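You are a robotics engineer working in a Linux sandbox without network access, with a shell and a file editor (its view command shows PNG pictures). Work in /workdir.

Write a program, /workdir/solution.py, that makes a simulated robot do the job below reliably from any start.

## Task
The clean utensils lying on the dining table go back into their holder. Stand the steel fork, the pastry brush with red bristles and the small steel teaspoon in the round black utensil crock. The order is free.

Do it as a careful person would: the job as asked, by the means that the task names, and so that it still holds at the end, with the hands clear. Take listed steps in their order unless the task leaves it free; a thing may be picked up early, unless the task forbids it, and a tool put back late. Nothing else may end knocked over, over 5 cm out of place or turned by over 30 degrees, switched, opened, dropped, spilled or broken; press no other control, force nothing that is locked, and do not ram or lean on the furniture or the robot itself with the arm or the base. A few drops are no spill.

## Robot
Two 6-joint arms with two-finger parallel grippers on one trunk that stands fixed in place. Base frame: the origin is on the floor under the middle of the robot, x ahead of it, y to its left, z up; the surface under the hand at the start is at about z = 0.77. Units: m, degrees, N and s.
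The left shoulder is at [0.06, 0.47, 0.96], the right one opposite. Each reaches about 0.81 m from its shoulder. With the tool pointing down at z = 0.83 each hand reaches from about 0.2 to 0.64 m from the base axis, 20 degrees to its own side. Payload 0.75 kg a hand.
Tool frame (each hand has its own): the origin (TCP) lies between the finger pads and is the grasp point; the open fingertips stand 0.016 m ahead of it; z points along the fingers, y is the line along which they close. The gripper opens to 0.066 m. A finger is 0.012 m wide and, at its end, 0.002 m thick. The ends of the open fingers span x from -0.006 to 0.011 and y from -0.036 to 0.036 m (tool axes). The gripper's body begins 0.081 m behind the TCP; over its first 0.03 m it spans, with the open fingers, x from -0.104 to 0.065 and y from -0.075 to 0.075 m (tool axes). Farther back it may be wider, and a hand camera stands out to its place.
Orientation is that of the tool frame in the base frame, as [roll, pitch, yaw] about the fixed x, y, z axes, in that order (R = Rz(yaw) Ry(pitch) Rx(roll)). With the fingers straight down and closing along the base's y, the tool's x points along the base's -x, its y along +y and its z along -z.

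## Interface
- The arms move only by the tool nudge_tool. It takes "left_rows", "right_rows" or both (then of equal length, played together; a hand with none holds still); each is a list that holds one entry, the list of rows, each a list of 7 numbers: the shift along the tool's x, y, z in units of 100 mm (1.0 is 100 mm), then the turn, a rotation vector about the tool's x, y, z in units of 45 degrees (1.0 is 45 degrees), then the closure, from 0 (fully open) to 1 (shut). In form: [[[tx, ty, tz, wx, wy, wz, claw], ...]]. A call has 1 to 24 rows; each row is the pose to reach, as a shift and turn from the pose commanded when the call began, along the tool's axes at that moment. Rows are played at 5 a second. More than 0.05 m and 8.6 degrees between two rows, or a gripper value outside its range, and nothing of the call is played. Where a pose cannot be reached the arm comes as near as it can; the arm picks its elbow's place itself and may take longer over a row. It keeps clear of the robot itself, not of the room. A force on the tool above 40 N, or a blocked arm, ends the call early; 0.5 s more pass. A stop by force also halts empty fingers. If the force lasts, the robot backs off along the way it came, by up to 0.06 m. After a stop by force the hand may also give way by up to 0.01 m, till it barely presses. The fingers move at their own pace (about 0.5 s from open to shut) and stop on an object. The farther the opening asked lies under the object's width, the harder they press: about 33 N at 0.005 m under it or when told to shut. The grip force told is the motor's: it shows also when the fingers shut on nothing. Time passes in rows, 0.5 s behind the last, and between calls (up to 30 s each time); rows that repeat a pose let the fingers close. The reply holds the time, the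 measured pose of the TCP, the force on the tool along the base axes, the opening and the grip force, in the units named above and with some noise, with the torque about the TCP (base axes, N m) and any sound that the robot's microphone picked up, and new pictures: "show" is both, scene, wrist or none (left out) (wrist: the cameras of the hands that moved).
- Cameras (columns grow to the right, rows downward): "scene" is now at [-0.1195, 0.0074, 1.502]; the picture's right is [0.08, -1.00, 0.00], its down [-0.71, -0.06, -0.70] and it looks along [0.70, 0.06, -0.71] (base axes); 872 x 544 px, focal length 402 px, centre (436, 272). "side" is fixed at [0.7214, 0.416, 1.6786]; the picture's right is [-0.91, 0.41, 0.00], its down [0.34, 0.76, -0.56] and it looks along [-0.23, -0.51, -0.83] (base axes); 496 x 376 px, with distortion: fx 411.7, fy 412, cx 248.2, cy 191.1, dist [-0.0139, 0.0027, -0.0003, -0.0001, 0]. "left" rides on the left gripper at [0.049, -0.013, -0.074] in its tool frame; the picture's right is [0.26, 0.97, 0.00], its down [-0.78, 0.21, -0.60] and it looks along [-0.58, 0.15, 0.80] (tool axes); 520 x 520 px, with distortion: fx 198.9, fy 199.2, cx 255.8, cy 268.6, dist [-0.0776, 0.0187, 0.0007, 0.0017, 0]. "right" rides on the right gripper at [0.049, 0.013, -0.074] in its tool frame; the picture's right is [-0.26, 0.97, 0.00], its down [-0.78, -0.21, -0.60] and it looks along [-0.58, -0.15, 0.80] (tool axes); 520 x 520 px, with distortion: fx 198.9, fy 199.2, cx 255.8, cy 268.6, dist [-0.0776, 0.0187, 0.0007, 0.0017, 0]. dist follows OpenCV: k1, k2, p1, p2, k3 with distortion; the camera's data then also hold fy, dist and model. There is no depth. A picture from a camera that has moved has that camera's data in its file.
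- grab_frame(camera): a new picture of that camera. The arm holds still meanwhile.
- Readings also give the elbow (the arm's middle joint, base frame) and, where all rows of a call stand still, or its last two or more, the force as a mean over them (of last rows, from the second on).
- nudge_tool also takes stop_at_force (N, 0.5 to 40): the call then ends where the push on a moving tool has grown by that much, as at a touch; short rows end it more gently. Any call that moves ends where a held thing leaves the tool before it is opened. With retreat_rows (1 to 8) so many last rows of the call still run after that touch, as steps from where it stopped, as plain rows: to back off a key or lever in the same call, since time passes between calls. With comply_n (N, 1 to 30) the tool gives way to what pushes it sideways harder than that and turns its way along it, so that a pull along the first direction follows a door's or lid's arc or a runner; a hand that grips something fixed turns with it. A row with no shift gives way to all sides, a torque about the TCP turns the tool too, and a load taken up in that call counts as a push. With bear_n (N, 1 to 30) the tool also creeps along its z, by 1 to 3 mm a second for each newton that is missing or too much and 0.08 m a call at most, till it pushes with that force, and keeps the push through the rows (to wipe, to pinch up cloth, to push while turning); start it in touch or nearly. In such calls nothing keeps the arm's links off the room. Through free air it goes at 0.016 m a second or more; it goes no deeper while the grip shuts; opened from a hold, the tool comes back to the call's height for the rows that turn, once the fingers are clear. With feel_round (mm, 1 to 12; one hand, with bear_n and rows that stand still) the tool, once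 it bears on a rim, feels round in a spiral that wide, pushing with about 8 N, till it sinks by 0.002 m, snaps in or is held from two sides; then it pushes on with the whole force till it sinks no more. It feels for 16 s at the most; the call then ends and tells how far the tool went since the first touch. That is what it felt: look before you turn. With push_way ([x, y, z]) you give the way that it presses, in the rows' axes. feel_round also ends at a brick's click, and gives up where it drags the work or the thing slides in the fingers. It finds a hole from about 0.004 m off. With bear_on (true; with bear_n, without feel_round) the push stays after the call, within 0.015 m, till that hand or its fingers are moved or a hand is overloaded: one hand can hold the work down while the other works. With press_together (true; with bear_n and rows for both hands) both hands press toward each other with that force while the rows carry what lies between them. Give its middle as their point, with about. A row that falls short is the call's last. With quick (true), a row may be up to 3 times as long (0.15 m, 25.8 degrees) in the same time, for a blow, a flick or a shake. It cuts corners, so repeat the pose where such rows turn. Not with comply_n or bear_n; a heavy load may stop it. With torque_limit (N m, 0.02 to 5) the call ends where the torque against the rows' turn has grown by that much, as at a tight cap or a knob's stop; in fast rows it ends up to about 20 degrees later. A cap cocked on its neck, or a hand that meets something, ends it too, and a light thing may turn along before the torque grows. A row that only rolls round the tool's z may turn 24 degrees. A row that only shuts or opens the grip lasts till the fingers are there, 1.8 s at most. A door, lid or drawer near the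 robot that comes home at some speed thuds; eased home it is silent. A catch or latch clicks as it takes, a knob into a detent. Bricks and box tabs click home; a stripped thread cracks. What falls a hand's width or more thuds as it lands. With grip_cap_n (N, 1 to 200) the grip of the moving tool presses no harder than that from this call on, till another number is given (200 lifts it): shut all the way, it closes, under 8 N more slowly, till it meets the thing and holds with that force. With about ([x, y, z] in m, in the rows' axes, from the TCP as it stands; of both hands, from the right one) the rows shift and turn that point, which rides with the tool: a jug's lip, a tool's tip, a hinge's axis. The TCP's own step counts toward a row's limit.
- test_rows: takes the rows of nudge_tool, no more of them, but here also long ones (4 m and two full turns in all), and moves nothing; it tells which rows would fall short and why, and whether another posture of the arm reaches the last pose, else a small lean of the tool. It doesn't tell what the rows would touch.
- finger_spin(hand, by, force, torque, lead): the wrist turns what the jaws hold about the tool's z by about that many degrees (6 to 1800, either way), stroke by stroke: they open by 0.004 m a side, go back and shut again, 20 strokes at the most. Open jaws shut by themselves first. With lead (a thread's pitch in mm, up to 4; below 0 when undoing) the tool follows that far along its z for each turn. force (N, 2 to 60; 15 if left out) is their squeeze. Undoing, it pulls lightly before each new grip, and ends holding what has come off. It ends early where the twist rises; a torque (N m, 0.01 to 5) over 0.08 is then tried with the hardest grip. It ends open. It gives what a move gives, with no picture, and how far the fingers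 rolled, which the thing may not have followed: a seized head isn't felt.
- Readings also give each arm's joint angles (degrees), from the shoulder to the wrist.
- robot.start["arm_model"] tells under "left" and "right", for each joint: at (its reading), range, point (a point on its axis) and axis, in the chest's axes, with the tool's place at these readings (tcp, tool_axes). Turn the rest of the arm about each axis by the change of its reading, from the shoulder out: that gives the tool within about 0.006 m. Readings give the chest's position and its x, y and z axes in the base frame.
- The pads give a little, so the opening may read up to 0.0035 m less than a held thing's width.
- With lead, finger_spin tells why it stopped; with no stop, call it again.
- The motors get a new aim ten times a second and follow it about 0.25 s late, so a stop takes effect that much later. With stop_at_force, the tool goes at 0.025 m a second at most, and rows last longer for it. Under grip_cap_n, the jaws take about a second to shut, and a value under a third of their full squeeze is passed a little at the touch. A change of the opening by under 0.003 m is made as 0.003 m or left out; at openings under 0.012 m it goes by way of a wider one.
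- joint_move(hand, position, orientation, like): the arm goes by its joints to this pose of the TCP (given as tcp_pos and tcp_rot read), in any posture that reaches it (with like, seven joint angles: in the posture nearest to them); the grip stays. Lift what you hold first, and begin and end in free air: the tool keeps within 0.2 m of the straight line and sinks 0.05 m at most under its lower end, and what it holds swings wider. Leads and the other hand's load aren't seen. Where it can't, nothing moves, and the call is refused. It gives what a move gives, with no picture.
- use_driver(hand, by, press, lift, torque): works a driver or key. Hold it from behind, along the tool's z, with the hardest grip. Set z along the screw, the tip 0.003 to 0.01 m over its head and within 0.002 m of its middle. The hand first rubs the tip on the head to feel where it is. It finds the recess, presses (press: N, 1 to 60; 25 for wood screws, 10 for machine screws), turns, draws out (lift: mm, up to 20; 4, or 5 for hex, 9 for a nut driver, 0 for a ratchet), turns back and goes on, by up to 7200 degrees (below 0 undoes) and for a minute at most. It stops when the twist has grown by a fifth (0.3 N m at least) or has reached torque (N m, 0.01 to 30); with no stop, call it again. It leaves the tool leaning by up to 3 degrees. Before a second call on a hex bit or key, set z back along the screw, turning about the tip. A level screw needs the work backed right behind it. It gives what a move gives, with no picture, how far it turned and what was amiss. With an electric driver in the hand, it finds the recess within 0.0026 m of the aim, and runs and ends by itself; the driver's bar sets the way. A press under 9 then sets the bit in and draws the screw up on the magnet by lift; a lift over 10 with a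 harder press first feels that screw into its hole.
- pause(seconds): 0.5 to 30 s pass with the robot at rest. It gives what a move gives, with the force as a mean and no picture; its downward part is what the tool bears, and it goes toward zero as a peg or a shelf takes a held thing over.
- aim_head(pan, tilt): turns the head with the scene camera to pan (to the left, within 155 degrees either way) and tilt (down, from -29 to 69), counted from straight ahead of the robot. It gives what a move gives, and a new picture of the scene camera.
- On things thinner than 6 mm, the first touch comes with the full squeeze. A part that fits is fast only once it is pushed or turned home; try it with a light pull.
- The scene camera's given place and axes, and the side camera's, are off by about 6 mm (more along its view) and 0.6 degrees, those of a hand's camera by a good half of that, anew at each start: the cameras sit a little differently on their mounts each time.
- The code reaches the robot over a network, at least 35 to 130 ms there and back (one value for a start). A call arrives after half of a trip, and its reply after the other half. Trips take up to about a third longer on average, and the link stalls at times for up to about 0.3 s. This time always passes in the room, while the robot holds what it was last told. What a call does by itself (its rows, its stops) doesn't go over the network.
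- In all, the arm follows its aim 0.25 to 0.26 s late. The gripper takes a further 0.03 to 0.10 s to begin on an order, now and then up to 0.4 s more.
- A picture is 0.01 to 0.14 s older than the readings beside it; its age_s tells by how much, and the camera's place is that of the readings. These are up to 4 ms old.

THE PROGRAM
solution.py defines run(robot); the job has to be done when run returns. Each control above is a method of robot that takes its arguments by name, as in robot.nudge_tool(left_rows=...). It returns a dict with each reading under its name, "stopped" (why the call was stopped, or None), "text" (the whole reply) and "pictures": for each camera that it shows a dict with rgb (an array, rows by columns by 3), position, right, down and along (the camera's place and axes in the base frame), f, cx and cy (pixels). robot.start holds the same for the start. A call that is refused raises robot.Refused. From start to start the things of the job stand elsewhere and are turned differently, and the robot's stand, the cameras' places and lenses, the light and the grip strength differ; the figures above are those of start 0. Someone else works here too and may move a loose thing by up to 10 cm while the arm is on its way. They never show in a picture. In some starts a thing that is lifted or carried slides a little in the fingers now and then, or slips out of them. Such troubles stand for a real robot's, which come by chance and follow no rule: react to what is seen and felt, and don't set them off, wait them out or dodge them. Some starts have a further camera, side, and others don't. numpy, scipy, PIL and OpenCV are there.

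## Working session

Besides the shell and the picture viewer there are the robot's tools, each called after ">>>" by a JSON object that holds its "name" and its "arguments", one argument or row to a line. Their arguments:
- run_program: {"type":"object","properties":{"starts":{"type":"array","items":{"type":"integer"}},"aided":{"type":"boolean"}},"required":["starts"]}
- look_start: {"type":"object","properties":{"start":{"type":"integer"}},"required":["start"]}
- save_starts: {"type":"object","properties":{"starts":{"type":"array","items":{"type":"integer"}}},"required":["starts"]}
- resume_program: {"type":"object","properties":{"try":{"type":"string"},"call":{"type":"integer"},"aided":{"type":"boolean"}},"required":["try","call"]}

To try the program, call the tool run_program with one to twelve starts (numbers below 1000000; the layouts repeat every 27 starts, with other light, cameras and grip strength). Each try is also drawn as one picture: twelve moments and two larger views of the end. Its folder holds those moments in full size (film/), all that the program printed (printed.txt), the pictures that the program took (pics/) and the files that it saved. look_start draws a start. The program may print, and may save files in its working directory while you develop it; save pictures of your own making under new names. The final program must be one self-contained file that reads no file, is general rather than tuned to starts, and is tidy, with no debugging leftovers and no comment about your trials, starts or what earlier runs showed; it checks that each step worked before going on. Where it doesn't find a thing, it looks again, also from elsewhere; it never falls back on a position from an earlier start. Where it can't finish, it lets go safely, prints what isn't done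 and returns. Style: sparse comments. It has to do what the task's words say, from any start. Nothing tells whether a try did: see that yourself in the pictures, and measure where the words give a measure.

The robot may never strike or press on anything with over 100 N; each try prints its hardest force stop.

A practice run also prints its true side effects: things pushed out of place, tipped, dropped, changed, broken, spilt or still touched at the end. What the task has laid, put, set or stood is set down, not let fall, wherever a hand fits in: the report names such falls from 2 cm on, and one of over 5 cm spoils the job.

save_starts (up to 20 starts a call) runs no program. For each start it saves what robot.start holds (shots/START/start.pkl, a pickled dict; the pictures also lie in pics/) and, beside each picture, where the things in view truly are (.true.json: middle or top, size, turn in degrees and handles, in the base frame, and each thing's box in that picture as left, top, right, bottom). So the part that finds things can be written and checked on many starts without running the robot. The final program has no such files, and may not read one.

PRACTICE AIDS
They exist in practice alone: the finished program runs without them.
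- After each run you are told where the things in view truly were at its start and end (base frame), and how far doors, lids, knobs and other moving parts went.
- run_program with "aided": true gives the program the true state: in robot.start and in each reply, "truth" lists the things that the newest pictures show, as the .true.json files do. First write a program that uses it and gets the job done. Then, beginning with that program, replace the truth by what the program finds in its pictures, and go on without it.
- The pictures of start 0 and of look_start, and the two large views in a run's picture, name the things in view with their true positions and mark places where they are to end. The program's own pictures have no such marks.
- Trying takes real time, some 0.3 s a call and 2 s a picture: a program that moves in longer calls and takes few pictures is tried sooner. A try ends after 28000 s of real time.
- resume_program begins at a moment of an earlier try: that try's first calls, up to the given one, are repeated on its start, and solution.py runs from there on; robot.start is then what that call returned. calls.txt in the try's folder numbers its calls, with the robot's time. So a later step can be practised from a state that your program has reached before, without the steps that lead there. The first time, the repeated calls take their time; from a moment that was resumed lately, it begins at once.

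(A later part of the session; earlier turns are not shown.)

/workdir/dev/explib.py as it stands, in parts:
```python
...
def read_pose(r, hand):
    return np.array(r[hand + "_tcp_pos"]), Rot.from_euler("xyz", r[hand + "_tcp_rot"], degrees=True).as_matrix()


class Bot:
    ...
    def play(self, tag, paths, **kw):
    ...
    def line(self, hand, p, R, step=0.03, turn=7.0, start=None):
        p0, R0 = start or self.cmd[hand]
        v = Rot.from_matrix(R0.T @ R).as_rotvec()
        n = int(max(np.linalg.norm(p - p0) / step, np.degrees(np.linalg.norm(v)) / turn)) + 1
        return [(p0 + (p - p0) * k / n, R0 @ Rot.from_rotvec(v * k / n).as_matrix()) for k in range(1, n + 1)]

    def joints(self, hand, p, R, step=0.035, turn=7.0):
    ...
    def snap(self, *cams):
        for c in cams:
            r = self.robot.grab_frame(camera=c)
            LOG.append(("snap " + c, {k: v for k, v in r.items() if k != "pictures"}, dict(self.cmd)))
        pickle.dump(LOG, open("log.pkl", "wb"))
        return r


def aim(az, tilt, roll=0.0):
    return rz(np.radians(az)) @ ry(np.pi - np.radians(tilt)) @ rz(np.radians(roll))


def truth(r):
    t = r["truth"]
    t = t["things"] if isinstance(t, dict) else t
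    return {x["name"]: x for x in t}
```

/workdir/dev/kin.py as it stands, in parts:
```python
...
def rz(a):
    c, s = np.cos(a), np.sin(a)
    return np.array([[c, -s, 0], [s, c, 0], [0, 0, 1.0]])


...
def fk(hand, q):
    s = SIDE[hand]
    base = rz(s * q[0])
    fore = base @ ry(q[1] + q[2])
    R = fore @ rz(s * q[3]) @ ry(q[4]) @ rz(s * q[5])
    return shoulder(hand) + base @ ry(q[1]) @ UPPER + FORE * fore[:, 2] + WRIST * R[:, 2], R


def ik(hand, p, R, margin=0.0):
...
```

View /workdir/tmp/m1.png

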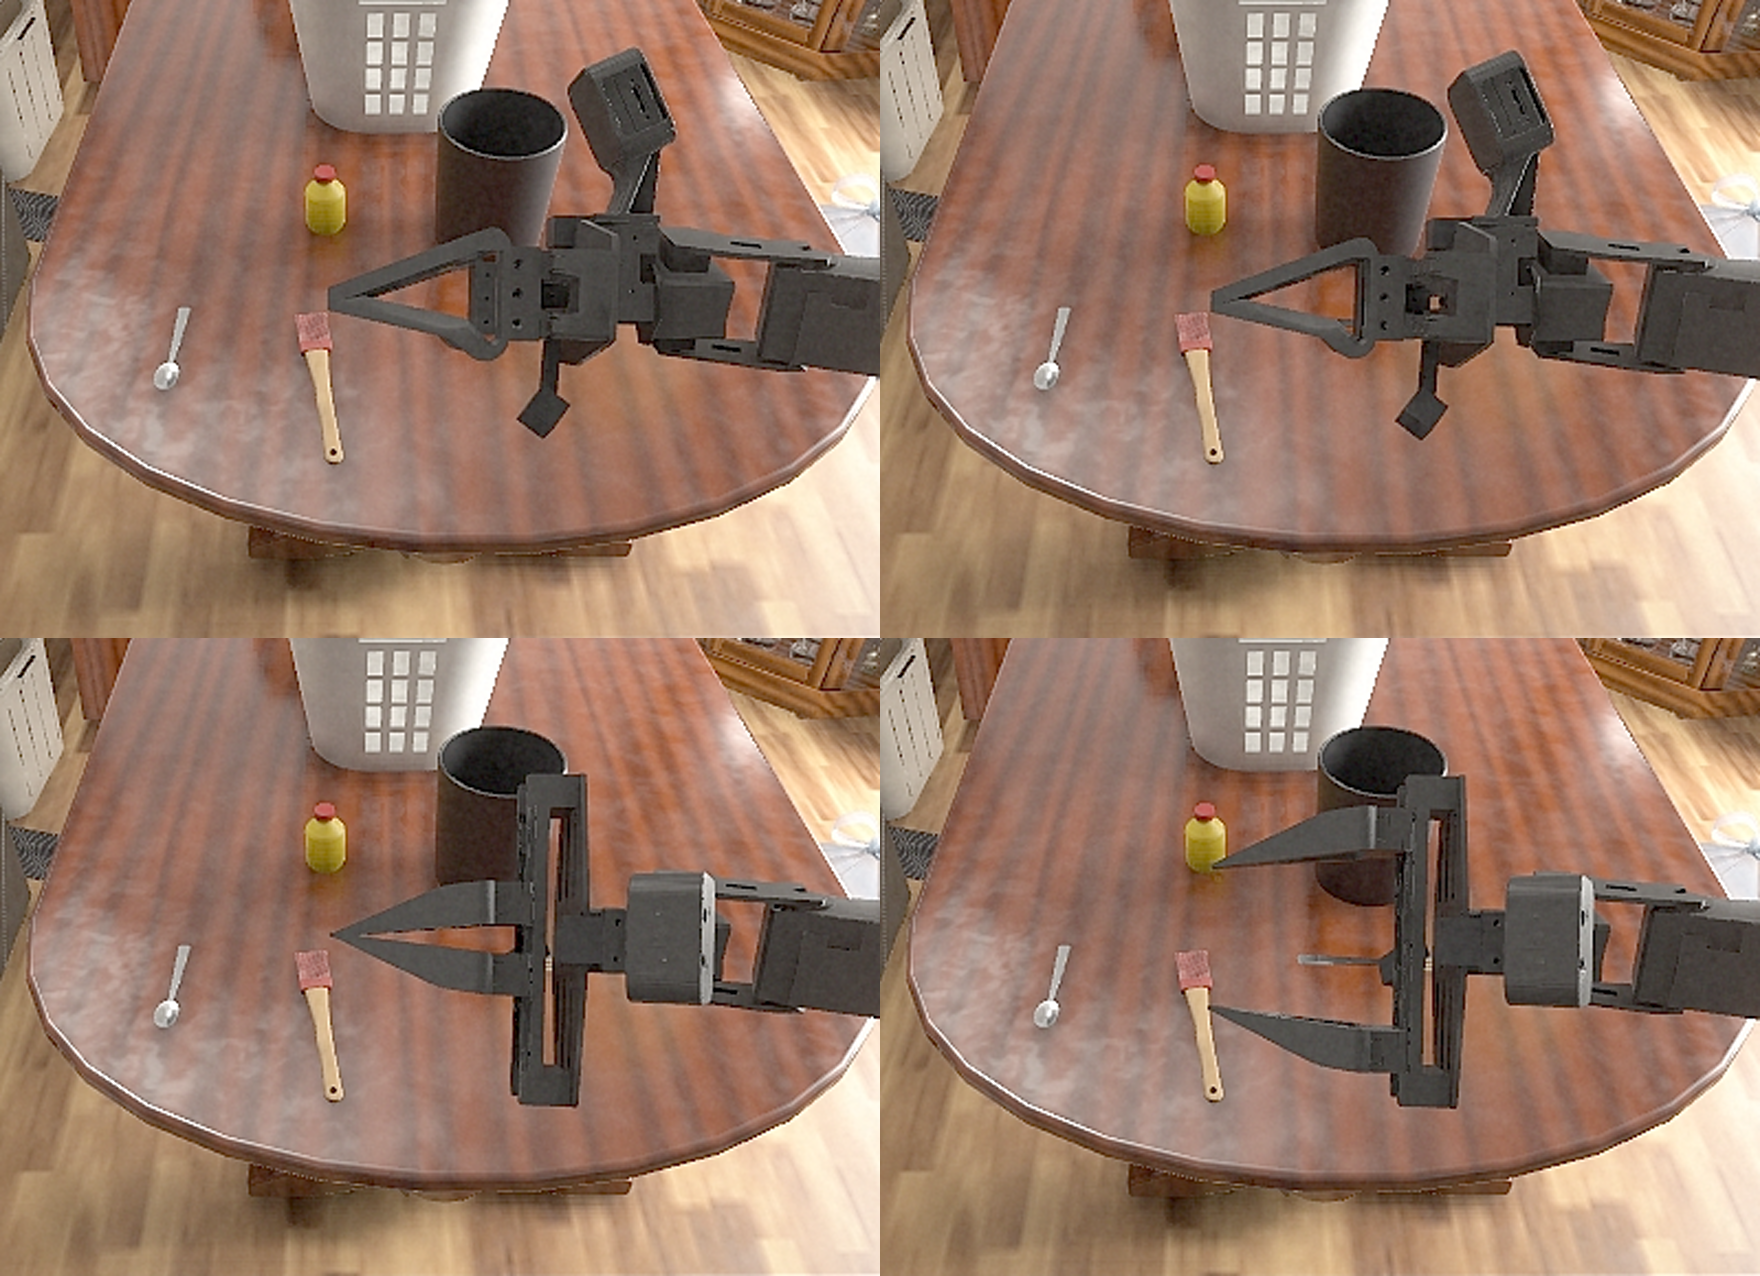

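View /workdir/tmp/m2.png

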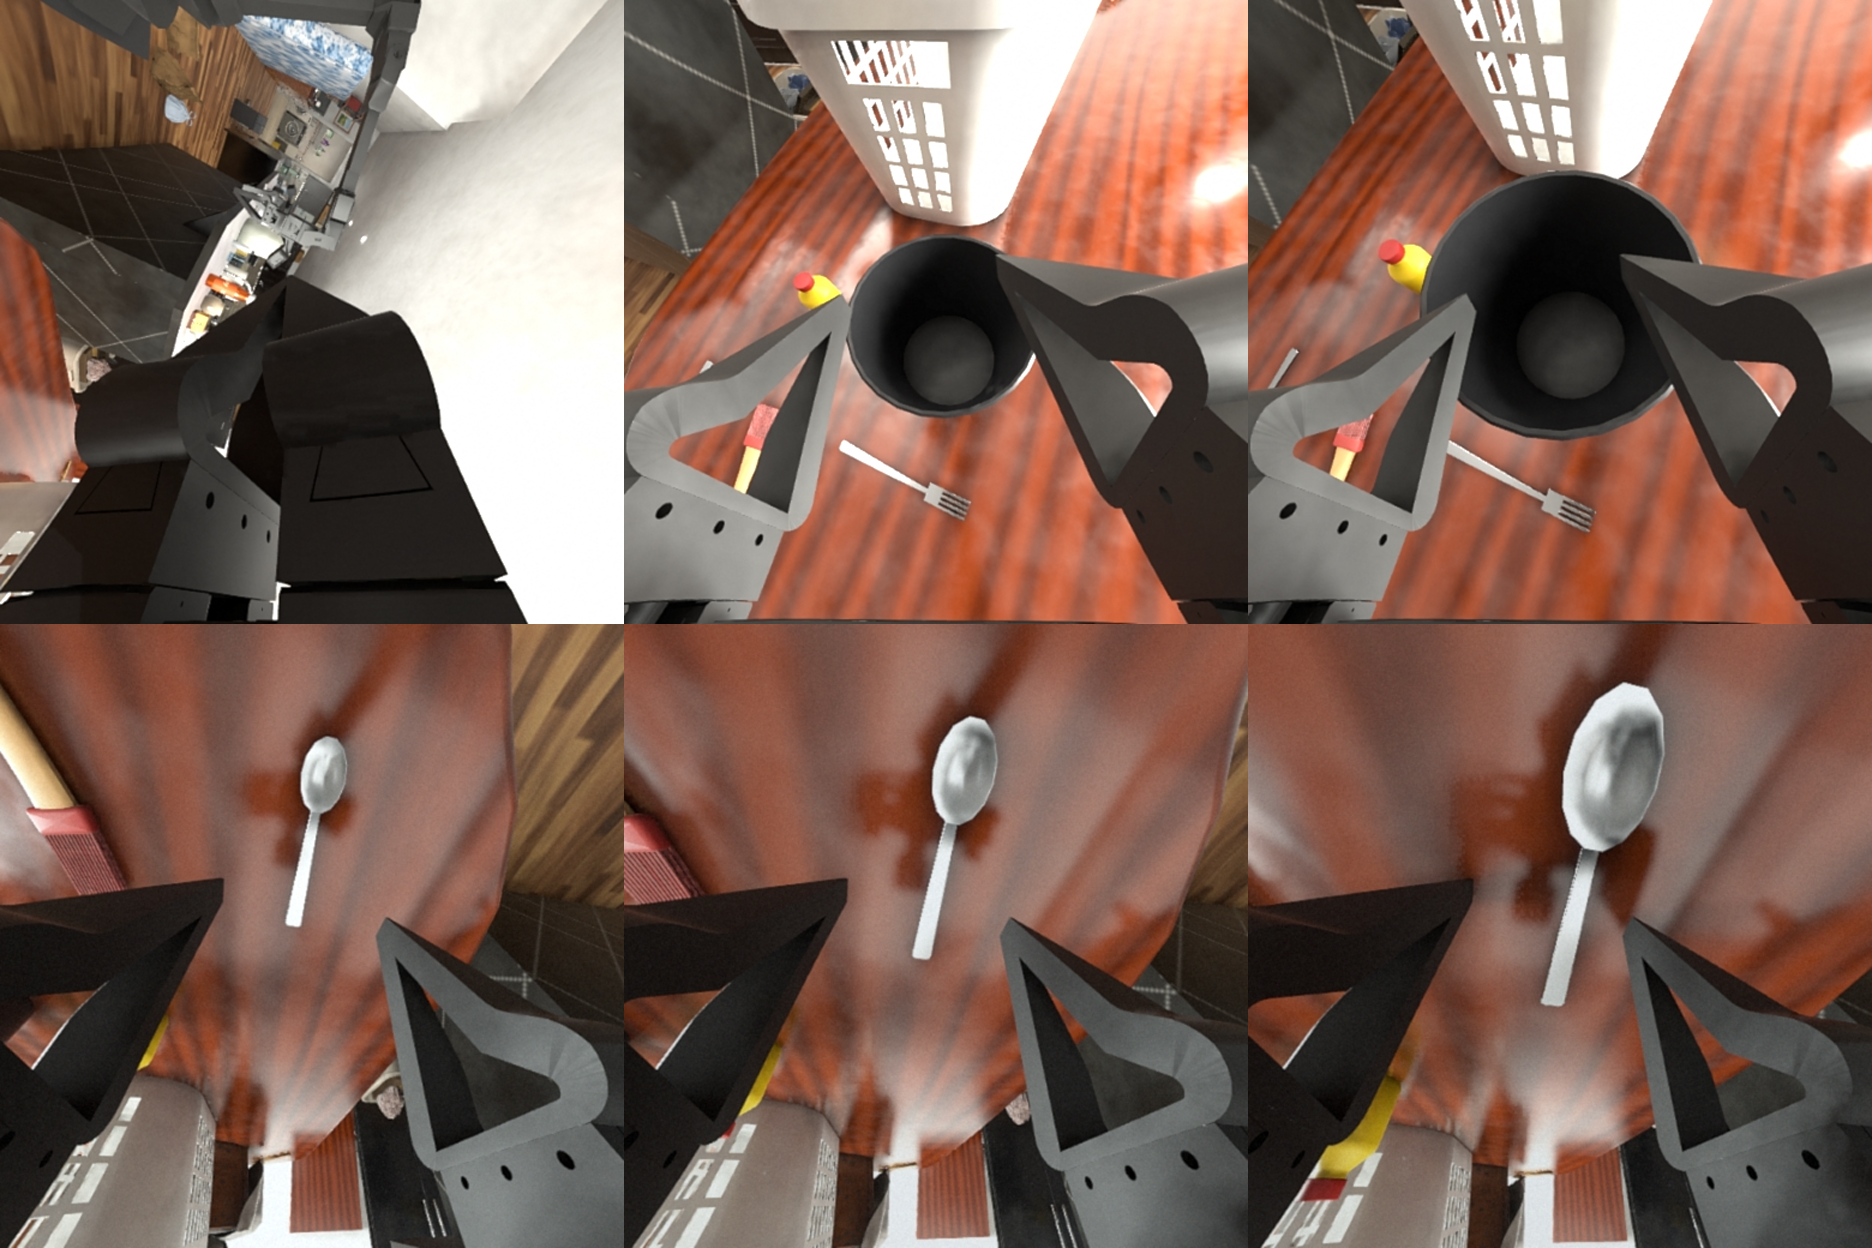

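View /workdir/tmp/m3.png

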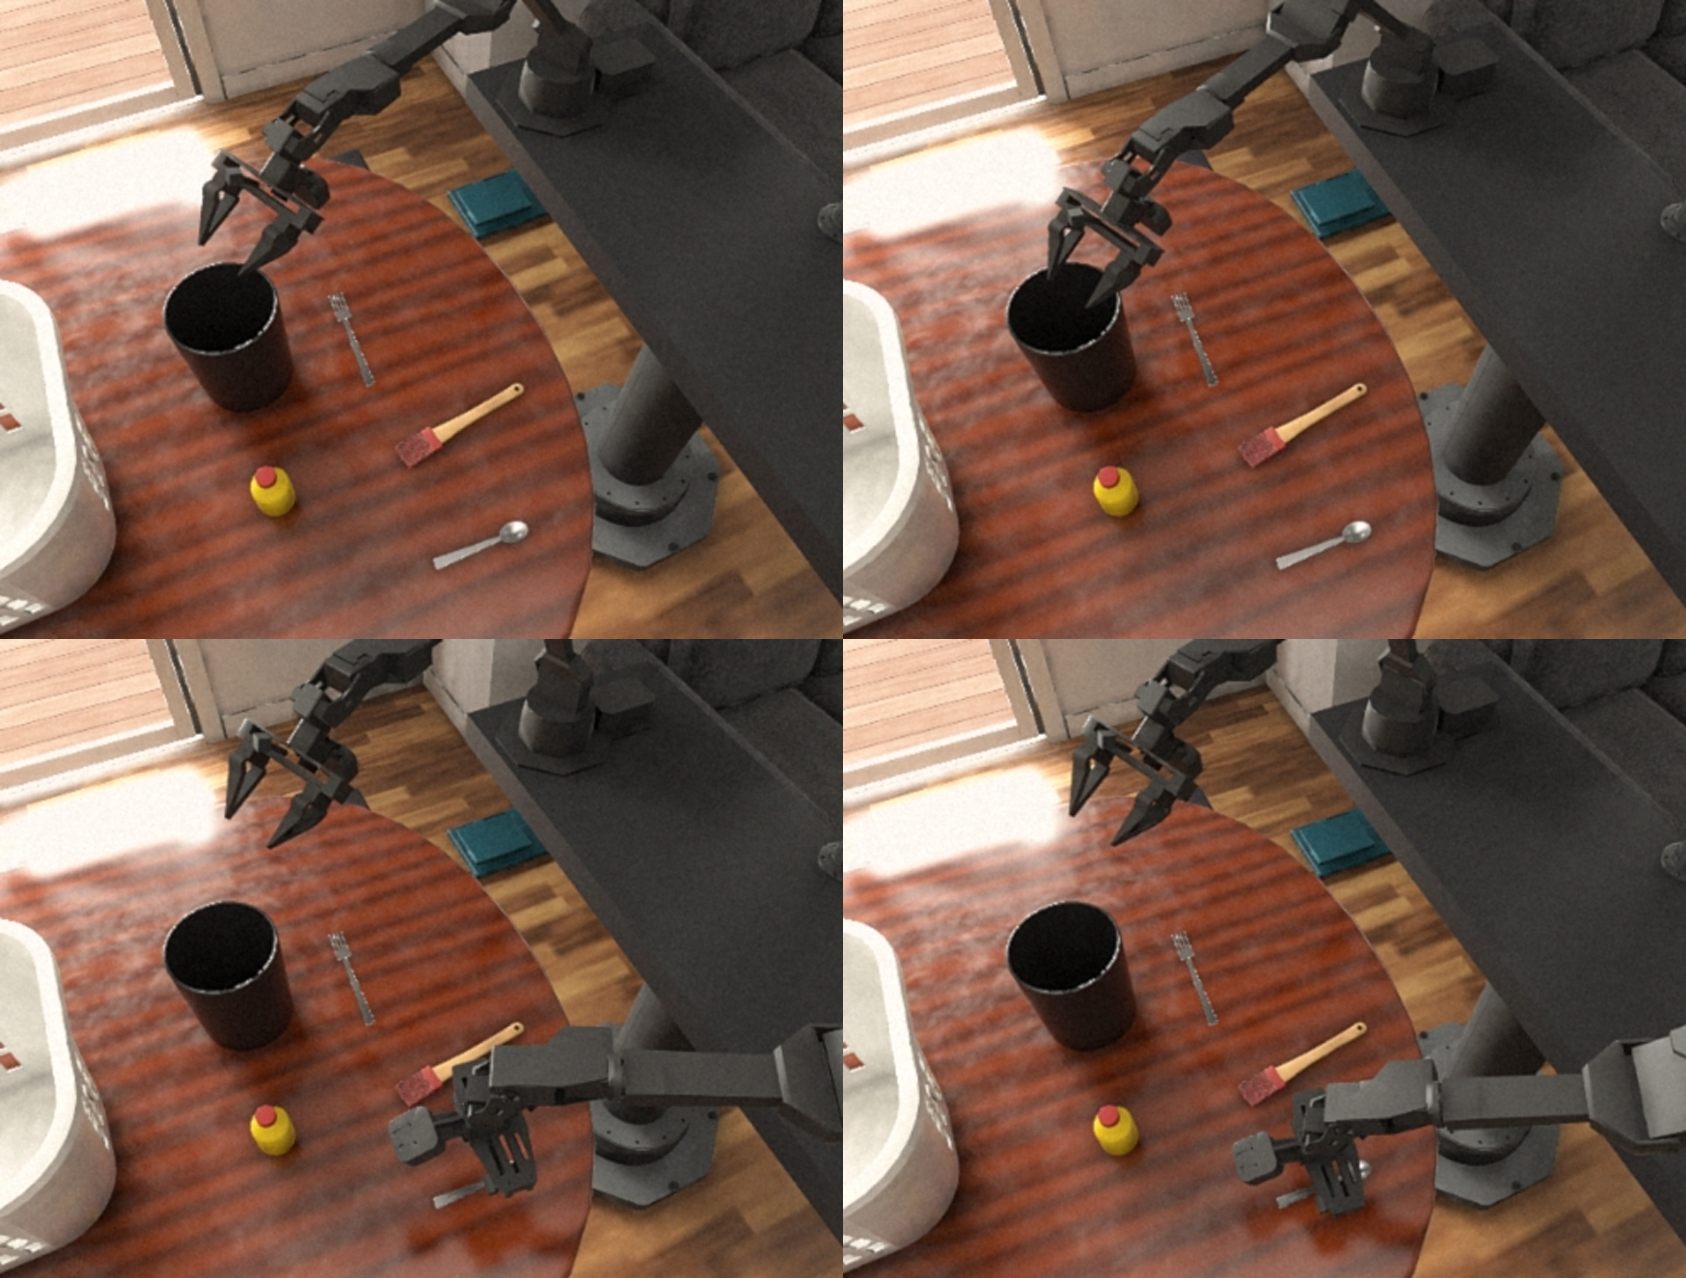

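```bash
cd /workdir; cat > tmp/t.py <<'E'
import sys; sys.path.insert(0,'dev')
from kin import *
import pickle
np.set_printoptions(suppress=True,linewidth=200,precision=2)
L=pickle.load(open('runs/003_start0/log.pkl','rb'))
prev={}
for tag,r,cmd in L:
    if tag.startswith('snap'): continue
    for h in ['left','right']:
        if h+'_tcp_pos' not in r: continue
        q=np.radians(np.delete(r[h+'_joint angles'],2))
        qc=min(ik(h,*cmd[h]),key=lambda x:np.abs(x-q).max())
        if h in prev and np.abs(prev[h]-qc).max()<1e-6: continue
        print(tag,h,'dq',np.degrees(qc-prev.get(h,qc)),'lag',np.degrees(q-qc), 'q',np.degrees(q))
        prev[h]=qc
print(L[-3][1].keys(), L[-3][1]['text'])
print(L[-1][1].keys())
for tag,r,cmd in L:
    if tag=='snap left': print(r.get('truth'))
E
python3 tmp/t.py; cat runs/003_start0/pics/028_left.json
```

```text
park left dq [0. 0. 0. 0. 0. 0.] lag [-1.24  1.1  -0.2   0.8   0.2  -1.04] q [  4.2 -25.3 101.8   0.8 104.6   4.4]
park right dq [0. 0. 0. 0. 0. 0.] lag [-1.14  0.4  -0.1   0.6   0.2  -1.04] q [  4.3 -26.  101.9   0.6 104.6   4.4]
show1 right dq [ 62.39  14.16   9.04 110.58 -80.63 -72.75] lag [-0.13 -0.77 -0.33 -1.08  0.23  0.31] q [ 67.7 -13.  110.7 109.5  24.  -67. ]
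show2 right dq [  0.   0.   0.   0.   0. -90.] lag [ 0.17 -0.47 -0.13 -0.08 -0.17 -0.39] q [  68.   -12.7  110.9  110.5   23.6 -157.7]
mid right dq [ -43.96   -1.86  -11.88 -111.49   26.18  158.59] lag [-0.08  0.99  0.45  1.01 -0.15 -0.68] q [ 23.8 -13.1  99.6   0.1  49.8   0.6]
flip right dq [  0.   0.   0.   0.   0. 170.] lag [-0.38  0.69  0.25  1.11 -0.05 -0.78] q [ 23.5 -13.4  99.4   0.2  49.9 170.5]
over right dq [ -0.98  58.95 -54.84   0.91 -14.11  -1.28] lag [ 0.1   0.14 -0.31  0.7   0.86 -0.2 ] q [ 23.   45.   44.    0.7  36.7 169.8]
over2 right dq [-0.    7.75 -5.78  0.    3.03  0.  ] lag [ 0.   -0.21  0.37  0.9   0.14 -0.3 ] q [ 22.9  52.4  38.9   0.9  39.  169.7]
up right dq [  0.   -26.88  23.73  -0.    -1.86   0.  ] lag [-0.3   2.47 -1.26  1.1   0.49 -0.8 ] q [ 22.6  28.2  61.    1.1  37.5 169.2]
spoon left dq [ 23.6   73.92 -50.64  -0.   -23.28  23.6 ] lag [-0.14 -0.13 -0.25  0.8   0.98 -0.54] q [28.9 47.4 51.1  0.8 82.1 28.5]
spoon left dq [ 0.    3.    4.05 -0.   -7.06  0.  ] lag [-0.14 -0.03 -1.31  0.8   1.14 -0.44] q [28.9 50.5 54.1  0.8 75.2 28.6]
down left dq [ 0.    0.76  0.51 -0.   -1.27  0.  ] lag [-0.14  0.   -1.02  0.8   0.91 -0.44] q [28.9 51.3 54.9  0.8 73.7 28.6]
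down left dq [ 0.    0.4   0.22 -0.   -0.62  0.  ] lag [-0.14  0.1  -1.24  0.8   0.93 -0.44] q [28.9 51.8 54.9  0.8 73.1 28.6]
down left dq [ 0.    0.41  0.2  -0.   -0.61  0.  ] lag [-0.04 -0.11 -0.83  0.8   0.74 -0.44] q [29.  52.  55.5  0.8 72.3 28.6]
down left dq [ 0.    0.42  0.17 -0.   -0.6   0.  ] lag [-0.04 -0.13 -0.71  0.8   0.64 -0.44] q [29.  52.4 55.8  0.8 71.6 28.6]
down left dq [ 0.    0.44  0.15 -0.   -0.59  0.  ] lag [-0.04 -0.07 -0.86  0.8   0.73 -0.44] q [29.  52.9 55.8  0.8 71.1 28.6]
down left dq [ 0.    0.45  0.13 -0.   -0.58 -0.  ] lag [-0.04 -0.12 -0.69  0.8   0.6  -0.44] q [29.  53.3 56.1  0.8 70.4 28.6]
down left dq [ 0.    0.46  0.11 -0.   -0.57  0.  ] lag [-0.04 -0.18 -0.69  0.8   0.77 -0.44] q [29.  53.7 56.2  0.8 70.  28.6]
down left dq [ 0.    0.47  0.09 -0.   -0.56  0.  ] lag [-0.04 -0.65 -0.78  0.8   1.13 -0.94] q [29.  53.7 56.2  0.8 69.8 28.1]
down left dq [ 0.    0.48  0.06 -0.   -0.54  0.  ] lag [-0.04 -1.13 -0.84  0.8   1.47 -1.34] q [29.  53.7 56.2  0.8 69.6 27.7]
down left dq [ 0.    0.49  0.04 -0.   -0.53  0.  ] lag [-0.04 -1.62 -0.88  0.8   1.81 -1.64] q [29.  53.7 56.2  0.8 69.4 27.4]
down left dq [ 0.    0.5   0.02 -0.   -0.52  0.  ] lag [-0.04 -2.13 -0.9   0.8   2.03 -1.94] q [29.  53.7 56.2  0.8 69.1 27.1]
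down left dq [ 0.    0.51 -0.   -0.   -0.51  0.  ] lag [-0.04 -2.64 -0.9   0.9   2.24 -2.14] q [29.  53.7 56.2  0.9 68.8 26.9]
spoon left dq [ 0.   -8.81 -5.75  0.   14.56  0.  ] lag [-0.04  2.87 -0.95  0.8   0.58 -0.44] q [29.  50.4 50.4  0.8 81.7 28.6]
dict_keys(['stopped', 'text', 'taken', 'truth']) taken
dict_keys(['stopped', 'text', 'clock', 'left_tcp_pos', 'left_tcp_rot', 'left_wrist_force', 'left_torque', 'left_width', 'left_grip_force', 'left_joint angles', 'left_elbow', 'right_tcp_pos', 'right_tcp_rot', 'right_wrist_force', 'right_torque', 'right_width', 'right_grip_force', 'right_joint angles', 'right_elbow', "left joints allow a turn about the tool's z of", 'chest position', 'chest axes', 'head pan, tilt', 'truth'])
[{'name': 'teaspoon', 'centre': [0.548, 0.199, 0.772], 'size': [0.13, 0.02, 0.005], 'yaw': 177.0, 'tilt': 0, 'foot_top_z': [0.77, 0.775]}, {'name': 'utensil crock', 'centre': [0.749, -0.179, 0.855], 'size': [0.15, 0.15, 0.17], 'yaw': 138.0, 'tilt': 0, 'foot_top_z': [0.77, 0.94]}, {'name': 'pastry brush', 'centre': [0.493, 0.031, 0.776], 'size': [0.206, 0.036, 0.011], 'yaw': 8.0, 'tilt': 0, 'foot_top_z': [0.77, 0.781], 'handles': [[0.455, 0.026, 0.775]]}, {'name': 'fork', 'centre': [0.585, -0.17, 0.772], 'size': [0.18, 0.027, 0.005], 'yaw': -93.0, 'tilt': 0, 'foot_top_z': [0.77, 0.775]}, {'name': 'mustard bottle', 'centre': [0.77, 0.03, 0.812], 'size': [0.05, 0.048, 0.085], 'yaw': 180.0, 'tilt': 0, 'foot_top_z': [0.77, 0.855]}]
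[{'name': 'teaspoon', 'centre': [0.548, 0.199, 0.772], 'size': [0.13, 0.02, 0.005], 'yaw': 177.0, 'tilt': 0, 'foot_top_z': [0.77, 0.775]}, {'name': 'utensil crock', 'centre': [0.749, -0.179, 0.855], 'size': [0.15, 0.15, 0.17], 'yaw': 138.0, 'tilt': 0, 'foot_top_z': [0.77, 0.94]}, {'name': 'pastry brush', 'centre': [0.493, 0.031, 0.776], 'size': [0.206, 0.036, 0.011], 'yaw': 8.0, 'tilt': 0, 'foot_top_z': [0.77, 0.781], 'handles': [[0.455, 0.026, 0.775]]}, {'name': 'fork', 'centre': [0.585, -0.17, 0.772], 'size': [0.18, 0.027, 0.005], 'yaw': -93.0, 'tilt': 0, 'foot_top_z': [0.77, 0.775]}, {'name': 'mustard bottle', 'centre': [0.77, 0.03, 0.812], 'size': [0.05, 0.048, 0.085], 'yaw': 180.0, 'tilt': 0, 'foot_top_z': [0.77, 0.855]}]
[{'name': 'teaspoon', 'centre': [0.548, 0.199, 0.772], 'size': [0.13, 0.02, 0.005], 'yaw': 177.0, 'tilt': 0, 'foot_top_z': [0.77, 0.775]}, {'name': 'utensil crock', 'centre': [0.749, -0.179, 0.855], 'size': [0.15, 0.15, 0.17], 'yaw': 138.0, 'tilt': 0, 'foot_top_z': [0.77, 0.94]}, {'name': 'pastry brush', 'centre': [0.493, 0.031, 0.776], 'size': [0.206, 0.036, 0.011], 'yaw': 8.0, 'tilt': 0, 'foot_top_z': [0.77, 0.781], 'handles': [[0.455, 0.026, 0.775]]}, {'name': 'fork', 'centre': [0.585, -0.17, 0.772], 'size': [0.18, 0.027, 0.005], 'yaw': -93.0, 'tilt': 0, 'foot_top_z': [0.77, 0.775]}, {'name': 'mustard bottle', 'centre': [0.77, 0.03, 0.812], 'size': [0.05, 0.048, 0.085], 'yaw': 180.0, 'tilt': 0, 'foot_top_z': [0.77, 0.855]}]
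{"position": [0.4988, 0.1862, 0.9502], "right": [-0.2539, 0.9672, -0.0044], "down": [0.7841, 0.2085, 0.5846], "along": [0.5664, 0.1449, -0.8113], "f": 198.9, "cx": 255.8, "cy": 268.6, "fy": 199.2, "dist": [-0.0776, 0.0187, 0.0007, 0.0017, 0], "model": "radial", "age_s": 0.028}
```

```bash
cd /workdir; cat > dev/cam.py <<'E'
import cv2


def project(cam, pts):
    d = np.asarray(pts, float) - cam["position"]
    z = np.maximum(d @ cam["along"], 1e-3)
    x, y = d @ cam["right"] / z, d @ cam["down"] / z
    if "dist" in cam:
        k1, k2, p1, p2, k3 = cam["dist"]
        r2 = np.minimum(x * x + y * y, 9.0)
        g = 1 + r2 * (k1 + r2 * (k2 + r2 * k3))
        x, y = x * g + 2 * p1 * x * y + p2 * (r2 + 2 * x * x), y * g + p1 * (r2 + 2 * y * y) + 2 * p2 * x * y
    return np.stack([cam["f"] * x + cam["cx"], cam.get("fy", cam["f"]) * y + cam["cy"]], -1)


def rays(cam, uv):
    K = np.array([[cam["f"], 0, cam["cx"]], [0, cam.get("fy", cam["f"]), cam["cy"]], [0, 0, 1]])
    n = cv2.undistortPoints(np.asarray(uv, float).reshape(-1, 1, 2), K, np.asarray(cam.get("dist", np.zeros(5)), float))[:, 0]
    d = n[:, :1] * cam["right"] + n[:, 1:] * cam["down"] + cam["along"]
    return d / np.linalg.norm(d, axis=1, keepdims=True)


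def on_plane(cam, uv, z):
    d = rays(cam, uv)
    return cam["position"] + d * ((z - cam["position"][2]) / d[:, 2:])
E
cat > tmp/t.py <<'E'
exec(open('dev/kin.py').read()); exec(open('dev/cam.py').read())
import pickle, json
from scipy.optimize import least_squares
np.set_printoptions(suppress=True,linewidth=200,precision=2)
def corners(t):
    s=np.array(t['size'])/2
    if 'crock' in t['name']:
        return None
    c=np.array([[a,b,d] for a in(-1,1) for b in(-1,1) for d in(-1,1)])*s
    return c@rz(np.radians(t['yaw'])).T+t['centre']
for i in range(40):
    s=pickle.load(open(f'shots/{i}/start.pkl','rb'))
    out=[]
    for c in ['scene','left','right']:
        cam=s['pictures'][c]
        T=[t for t in json.load(open(f'shots/{i}/pics/000_{c}.true.json'))['things'] if 'crock' not in t['name']]
        if len(T)<2: out.append(c+' -'); continue
        def res(v):
            R=Rot.from_rotvec(v).as_matrix(); k=dict(cam)
            for a in('right','down','along'): k[a]=R@cam[a]
            e=[]
            for t in T:
                p=project(k,corners(t)); b=np.array(t['box'])
                e+=list((p.min(0)+p.max(0))/2-(b[:2]+b[2:])/2)
            return e
        f=least_squares(res,np.zeros(3))
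        out.append(f"{c} {np.degrees(f.x)} {np.abs(f.fun).max():.1f}")
    print(i,*out,sep=' | ')
E
python3 tmp/t.py
```

```text
Traceback (most recent call last):
  File "/workdir/tmp/t.py", line 26, in <module>
    f=least_squares(res,np.zeros(3))
  File "/workdir/tmp/t.py", line 23, in res
    p=project(k,corners(t)); b=np.array(t['box'])
                                        ~^^^^^^^
KeyError: 'box'
```

```bash
cd /workdir; sed -i "s/if 'crock' not in t\['name'\]\]/if 'crock' not in t['name'] and 'box' in t]/" tmp/t.py; python3 tmp/t.py
```

```text
0 | scene [-0.29  0.32  0.66] 1.5 | left [-1.08 -3.51 -3.2 ] 0.2 | right [ 4.3  -2.19 -2.92] 9.5
1 | scene [-0.76 -0.01  0.26] 1.2 | left [-0.26 -4.33  6.74] 4.5 | right [-2.75  1.11  7.69] 4.5
2 | scene [-0.63  0.16 -0.32] 1.0 | left [-6.81  2.14  8.33] 7.6 | right [-1.11 -4.25  5.78] 10.4
3 | scene [0.1  0.83 1.42] 1.3 | left [ 2.94  2.26 -7.89] 6.9 | right [-1.95 -3.49 -1.17] 6.3
4 | scene [-0.29 -0.2   0.4 ] 1.2 | left [ 1.99 -0.26 -0.92] 4.0 | right [-2.59 -3.74  1.2 ] 11.8
5 | scene [-0.1  -0.5  -0.27] 1.7 | left [-2.25  0.83 -4.09] 1.3 | right -
6 | scene [-0.36  0.07  0.36] 1.7 | left [-0.09 -3.19  1.55] 1.2 | right [-7.45  1.52 13.42] 9.5
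7 | scene [ 0.6  -0.16 -0.13] 1.2 | left [-1.62 -1.64  6.08] 4.6 | right [ 1.89 -1.74 -5.58] 7.6
8 | scene [0.57 0.51 0.07] 1.7 | left [ 1.07  0.17 -2.86] 1.5 | right [-0.23  2.51  8.21] 6.7
9 | scene [-0.98 -0.13  0.23] 1.4 | left [-12.17  18.35   8.29] 32.6 | right [ 11.78   2.91 -23.32] 3.4
10 | scene [-0.52  0.15  0.37] 1.0 | left [ 2.05 -0.72 -0.58] 13.3 | right [ 1.05  0.54 -2.96] 1.0
11 | scene [-0.42  0.53 -0.16] 1.9 | left [-0.21  0.33  2.7 ] 2.2 | right [ 2.93 -0.99 -3.13] 1.2
12 | scene [-1.32 -0.01  0.55] 1.6 | left [-1.23  0.22  2.15] 1.2 | right [-0.92 -1.69 -6.83] 15.8
13 | scene [ 0.1  -0.59  0.47] 1.1 | left [ 0.77  2.47 -4.78] 4.2 | right -
14 | scene [ 0.4  -0.01 -0.03] 1.4 | left [-3.54  0.99  6.28] 1.6 | right [ 6.72  1.81 -7.1 ] 4.9
15 | scene [ 0.39 -0.21  1.21] 1.1 | left [0.86 0.47 0.22] 3.9 | right -
16 | scene [ 0.52  0.08 -0.2 ] 1.1 | left [ 1.53 -0.92  2.12] 1.1 | right [ 0.29 -0.02  0.74] 17.6
17 | scene [-0.25  0.56  0.82] 1.3 | left [-0.88 -1.39  3.49] 3.2 | right [ 0.94 -4.2  -5.45] 15.3
18 | scene [-0.49  0.64  0.37] 1.3 | left [-2.71 -0.16 -3.32] 1.2 | right -
19 | scene [-1.3  -0.32  0.24] 0.9 | left [ 0.86 -1.64  2.03] 0.9 | right -
20 | scene [-0.59  0.4   1.16] 0.7 | left [ 6.59  0.73 -6.25] 7.3 | right [ 0.57  2.64 -3.08] 17.8
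21 | scene [-0.24  0.09  0.39] 1.8 | left [-1.32  1.61 -5.22] 3.6 | right [ 11.31  -1.39 -16.84] 5.9
22 | scene [-0.83  0.32  0.28] 1.6 | left [-2.66 -1.73  5.33] 9.0 | right [ 0.81  1.96 -5.29] 1.7
23 | scene [-0.41  0.41  0.43] 0.9 | left [-4.   -6.   11.13] 5.7 | right [-0.65 -0.63 -3.86] 8.9
24 | scene [ 0.32 -0.19 -0.91] 0.8 | left [ 6.39  1.25 -4.99] 2.6 | right [ 0.83 -4.07  3.52] 13.0
25 | scene [-0.07  0.07  0.28] 1.9 | left [-4.28 -1.32  6.59] 2.6 | right [-12.03   1.74  22.84] 0.9
26 | scene [ 0.01  0.61 -0.3 ] 0.9 | left [ 2.53 -1.71 -0.1 ] 1.7 | right [-2.04  0.51 -2.16] 9.8
27 | scene [-0.42 -0.11  0.43] 1.3 | left [-1.44 -3.14 -2.87] 0.4 | right [ 4.23 -1.68 -3.52] 8.8
28 | scene [-0.11 -0.85  0.39] 1.7 | left [ 1.15 -3.93  4.7 ] 4.1 | right [-1.58 -0.28  4.39] 0.6
29 | scene [-0.54 -0.28 -0.03] 0.6 | left [ 1.    3.12 -2.53] 0.3 | right [-2.87 -3.56  2.3 ] 7.5
30 | scene [ 0.73 -0.05 -0.39] 0.8 | left - | right [-1.16 -4.5  -2.59] 9.8
31 | scene [-0.78 -0.15  0.43] 1.4 | left [ 2.31  0.21 -2.08] 0.6 | right [-2.28 -2.37  0.95] 7.2
32 | scene [-0.9   0.08  0.49] 1.4 | left [-1.99  0.7  -5.07] 1.6 | right -
33 | scene [-0.31 -0.22 -0.54] 0.9 | left - | right [2.02 3.06 1.56] 6.4
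34 | scene [-0.7  -0.19  1.35] 0.7 | left [-1.4  -1.76  6.56] 4.0 | right [ 1.34 -3.9  -4.78] 17.3
35 | scene [-0.55 -0.21  0.09] 1.3 | left [ 1.29 -0.18 -3.72] 7.7 | right [-0.36  1.65 11.22] 8.9
36 | scene [-0.65 -0.52 -0.38] 1.2 | left [ 0.79  1.58 -2.75] 0.6 | right [ 10.43   2.08 -22.26] 3.1
37 | scene [ 0.02 -0.44 -0.24] 0.8 | left [ 1.26 -1.75  2.82] 8.5 | right [ 0.15 -1.46  1.64] 20.2
38 | scene [-1.21 -0.36  0.92] 1.7 | left [-0.18  0.11  2.16] 2.4 | right [ 2.18 -3.66 -0.89] 13.5
39 | scene [-1.05  0.46  0.37] 1.4 | left [-0.62 -0.51  2.43] 3.7 | right [-0.63 -2.21 -5.83] 15.3
```

```bash
cd /workdir; cat > dev/explib2.py <<'E'
Z = np.array([0, 0, 1.0])
TIP = np.array([0.0, 0, 0.014])


def near_ik(hand, p, R, q):
    s = ik(hand, p, R)
    return min(s, key=lambda x: np.abs(x - q).max()) if s else None


def lag(q, way):
    reach = 0.3 * np.sin(q[1] + 0.2) + 0.3 * np.sin(q[1] + q[2])
    band = np.array([0.3, 0.5 + 1.8 * reach, 0.75, 0.8, 0.55, 0.6])
    mid = np.array([0, 2.4 * reach, -0.2, 0, 0.3, 0])
    return np.radians(mid - way * band)


def goto(b, tag, hand, p, R, tries=2, tol=0.002, **kw):
    for k in range(tries):
        q = b.q(hand)
        qt = near_ik(hand, p, R, q)
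        qc = near_ik(hand, *b.cmd[hand], q)
        d = qt - q
        qn = np.where(np.abs(d) > np.radians(0.15), qt - lag(qt, np.sign(d)), qc) if k == 0 else np.where(np.abs(d) > np.radians(0.15), np.where(d * way > 0, qc + d, qt - lag(qt, np.sign(d))), qc)
        way = np.where(np.abs(d) > np.radians(0.15), np.sign(d), way if k else 0)
        pc, Rc = fk(hand, qn)
        far = np.abs(d).max() > np.radians(25)
        b.play(tag, {hand: (b.joints(hand, pc, Rc) if far else b.line(hand, pc, Rc, step=0.02)) + [(pc, Rc)]}, **kw)
        e = read_pose(b.last, hand)[0] - p
        print("    off", np.round(e * 1000, 1), "dq", np.round(np.degrees(d), 1), "lag", np.round(np.degrees(b.q(hand) - qn), 2))
        if np.linalg.norm(e) < tol:
            break


def grasp_R(u, alpha, side):
    a = np.radians(alpha)
    z = np.sin(a) * u - np.cos(a) * Z
    x = side * (np.cos(a) * u + np.sin(a) * Z)
    return np.column_stack([x, np.cross(z, x), z])


def state(b, hand, name):
    r = b.snap("side", hand)
    t = truth(r).get(name)
    print("   STATE", name, t)
    return t


def touch(b, hand, extra=0.004):
    z0 = read_pose(b.last, hand)[0][2]
    for k in range(14):
        p, R = b.cmd[hand]
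        p = p - Z * 0.004
        b.play("touch", {hand: [(p, R)] * 2})
        z = read_pose(b.last, hand)[0][2]
        if z0 - z < 0.001 and k > 0:
            break
        z0 = z


def grip(b, hand, claw, **kw):
    b.claw[hand] = claw
    return b.play("grip", {hand: [b.cmd[hand]] * 3}, **kw)


def pick(b, hand, name, t, alpha, side, inset, end=-1, dyaw=0):
    u = -end * rz(np.radians(t["yaw"]))[:, 0]
    g = np.array(t["centre"]) - u * (t["size"][0] / 2 - inset)
    g[2] = 0.772
    R = grasp_R(rz(np.radians(dyaw)) @ u, alpha, side)
    p = g - R @ TIP
    print("IK", [np.round(np.degrees(q)) for q in ik(hand, p, R)])
    b.claw[hand] = 0.4
    goto(b, "above", hand, p + Z * 0.10, R, 1)
    b.snap(hand)
    goto(b, "hover", hand, p + Z * 0.04, R, 1)
    b.snap(hand)
    goto(b, "hover", hand, p + Z * 0.02, R, 2)
    touch(b, hand)
    b.snap(hand)
    grip(b, hand, 1.0)
    state(b, hand, name)
    goto(b, "lift", hand, p + Z * 0.06, R, 1)
    state(b, hand, name)
    return p, R
E
cat > dev/e2.py <<'E'
def run(robot):
    b = Bot(robot)
    T = truth(robot.start)
    b.play("park", {"left": b.joints("left", [0.27, 0.45, 1.13], aim(0, 0)), "right": b.joints("right", [0.27, -0.45, 1.13], aim(0, 0))})
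    p, R = pick(b, "right", "fork", T["fork"], 40, 1, 0.012)
    goto(b, "lift", "right", p + Z * 0.2, R, 1)
    state(b, "right", "fork")
    for cap in (10, 5, 3, 2, 1):
        grip(b, "right", 1.0, grip_cap_n=cap)
        robot.pause(seconds=1.5)
        state(b, "right", "fork")
    grip(b, "right", 1.0, grip_cap_n=200)
    state(b, "right", "fork")
E
cat dev/kin.py dev/explib.py dev/explib2.py dev/e2.py > solution.py
```

```text
(no output)
```

>>> {"name": "run_program", "arguments": {
  "starts": [9],
  "aided": true
}}

```text
start 9: the program ran to its end; ended at 43 s after 45 calls; force stops 1, the hardest at 40 N; side effects: table fork is still touched; picture: runs/004_start9/film.png
truly, at the start (base frame, m): teaspoon middle [0.617, 0.299, 0.772], turned -56.0 degrees; utensil crock middle [0.696, -0.192, 0.855], turned -139.0 degrees; pastry brush middle [0.505, 0.102, 0.776], turned 8.0 degrees; fork middle [0.43, -0.036, 0.772], turned 16.0 degrees
truly, at the end (base frame, m): teaspoon middle [0.617, 0.299, 0.772], turned -56.0 degrees; utensil crock middle [0.696, -0.192, 0.855], turned -139.0 degrees; pastry brush middle [0.505, 0.102, 0.776], turned 8.0 degrees; fork middle [0.338, -0.059, 0.904], turned 171.0 degrees
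err [-0.9  0.1 -0.7] F [2.3, 4.2, -5.6] T [-0.26, -0.02, -0.2] w 0.0109 g 32.4 q [66.5, 10.9, 0.0, 97.2, -40.2, 50.3, -108.3]  
    off [-2.2 -4.6 16. ] dq [  0.4 -11.9  -9.5  19.7  14.7 -26.5] lag [-0.31 -0.01  0.87 -0.46  0.3   0.46]
   STATE fork {'name': 'fork', 'centre': [0.435, -0.04, 0.989], 'size': [0.18, 0.027, 0.005], 'yaw': 15.0, 'tilt': 3, 'foot_top_z': [0.984, 0.995]}
grip right t 24.6 p [ 0.3433 -0.0637  1.    ] err mm [ 0.3 -5.6 -3.7] rot err [-0.8  0.2 -0.5] F [1.0, 7.4, -4.4] T [-0.37, -0.01, -0.28] w 0.0115 g 8.0 q [66.6, 10.8, 0.0, 97.0, -40.0, 50.4, -108.6]  
   STATE fork {'name': 'fork', 'centre': [0.318, -0.064, 0.905], 'size': [0.18, 0.027, 0.005], 'yaw': -175.0, 'tilt': 111, 'foot_top_z': [0.819, 0.99]}
grip right t 28.2 p [ 0.3435 -0.0634  1.0015] err mm [ 0.5 -5.3 -2.2] rot err [-0.7  0.1 -0.5] F [-0.1, -1.1, -7.9] T [0.37, -0.12, 0.28] w 0.0115 g 7.0 q [66.6, 10.7, 0.0, 97.0, -39.9, 50.3, -108.6]  
   STATE fork {'name': 'fork', 'centre': [0.325, -0.062, 0.904], 'size': [0.18, 0.027, 0.005], 'yaw': -178.0, 'tilt': 106, 'foot_top_z': [0.816, 0.992]}
grip right t 31.8 p [ 0.3435 -0.0631  1.0029] err mm [ 0.5 -5.  -0.8] rot err [-0.5  0.  -0.5] F [2.4, 7.8, -2.2] T [-0.13, 0.1, -0.1] w 0.0118 g 3.4 q [66.6, 10.6, 0.0, 96.8, -39.9, 50.4, -108.6]  
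   STATE fork {'name': 'fork', 'centre': [0.337, -0.059, 0.902], 'size': [0.18, 0.027, 0.005], 'yaw': 172.0, 'tilt': 98, 'foot_top_z': [0.812, 0.993]}
grip right t 35.4 p [ 0.3435 -0.0632  1.0036] err mm [ 0.5 -5.1 -0.1] rot err [-0.4 -0.  -0.5] F [2.3, 6.7, -1.4] T [-0.09, 0.04, -0.06] w 0.0118 g 3.6 q [66.6, 10.6, 0.0, 96.8, -40.0, 50.4, -108.6]  
   STATE fork {'name': 'fork', 'centre': [0.337, -0.059, 0.903], 'size': [0.18, 0.027, 0.005], 'yaw': 171.0, 'tilt': 98, 'foot_top_z': [0.813, 0.993]}
grip right t 39.0 p [ 0.3437 -0.0631  1.0042] err mm [ 0.7 -5.   0.5] rot err [-0.2  0.  -0.6] F [2.8, 10.4, -1.2] T [-0.28, 0.11, -0.29] w 0.0118 g 3.3 q [66.6, 10.5, 0.0, 96.9, -40.0, 50.3, -108.5]  
   STATE fork {'name': 'fork', 'centre': [0.337, -0.058, 0.904], 'size': [0.18, 0.027, 0.005], 'yaw': 170.0, 'tilt': 98, 'foot_top_z': [0.814, 0.994]}
grip right t 42.5 p [ 0.3443 -0.0631  1.0053] err mm [ 1.3 -5.   1.6] rot err [-0.2 -0.3 -0.6] F [1.4, -1.0, -5.0] T [0.39, 0.05, 0.25] w 0.0109 g 32.8 q [66.6, 10.4, 0.0, 96.9, -40.2, 50.3, -108.4]  
   STATE fork {'name': 'fork', 'centre': [0.338, -0.059, 0.904], 'size': [0.18, 0.027, 0.005], 'yaw': 171.0, 'tilt': 98, 'foot_top_z': [0.814, 0.995]}
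```

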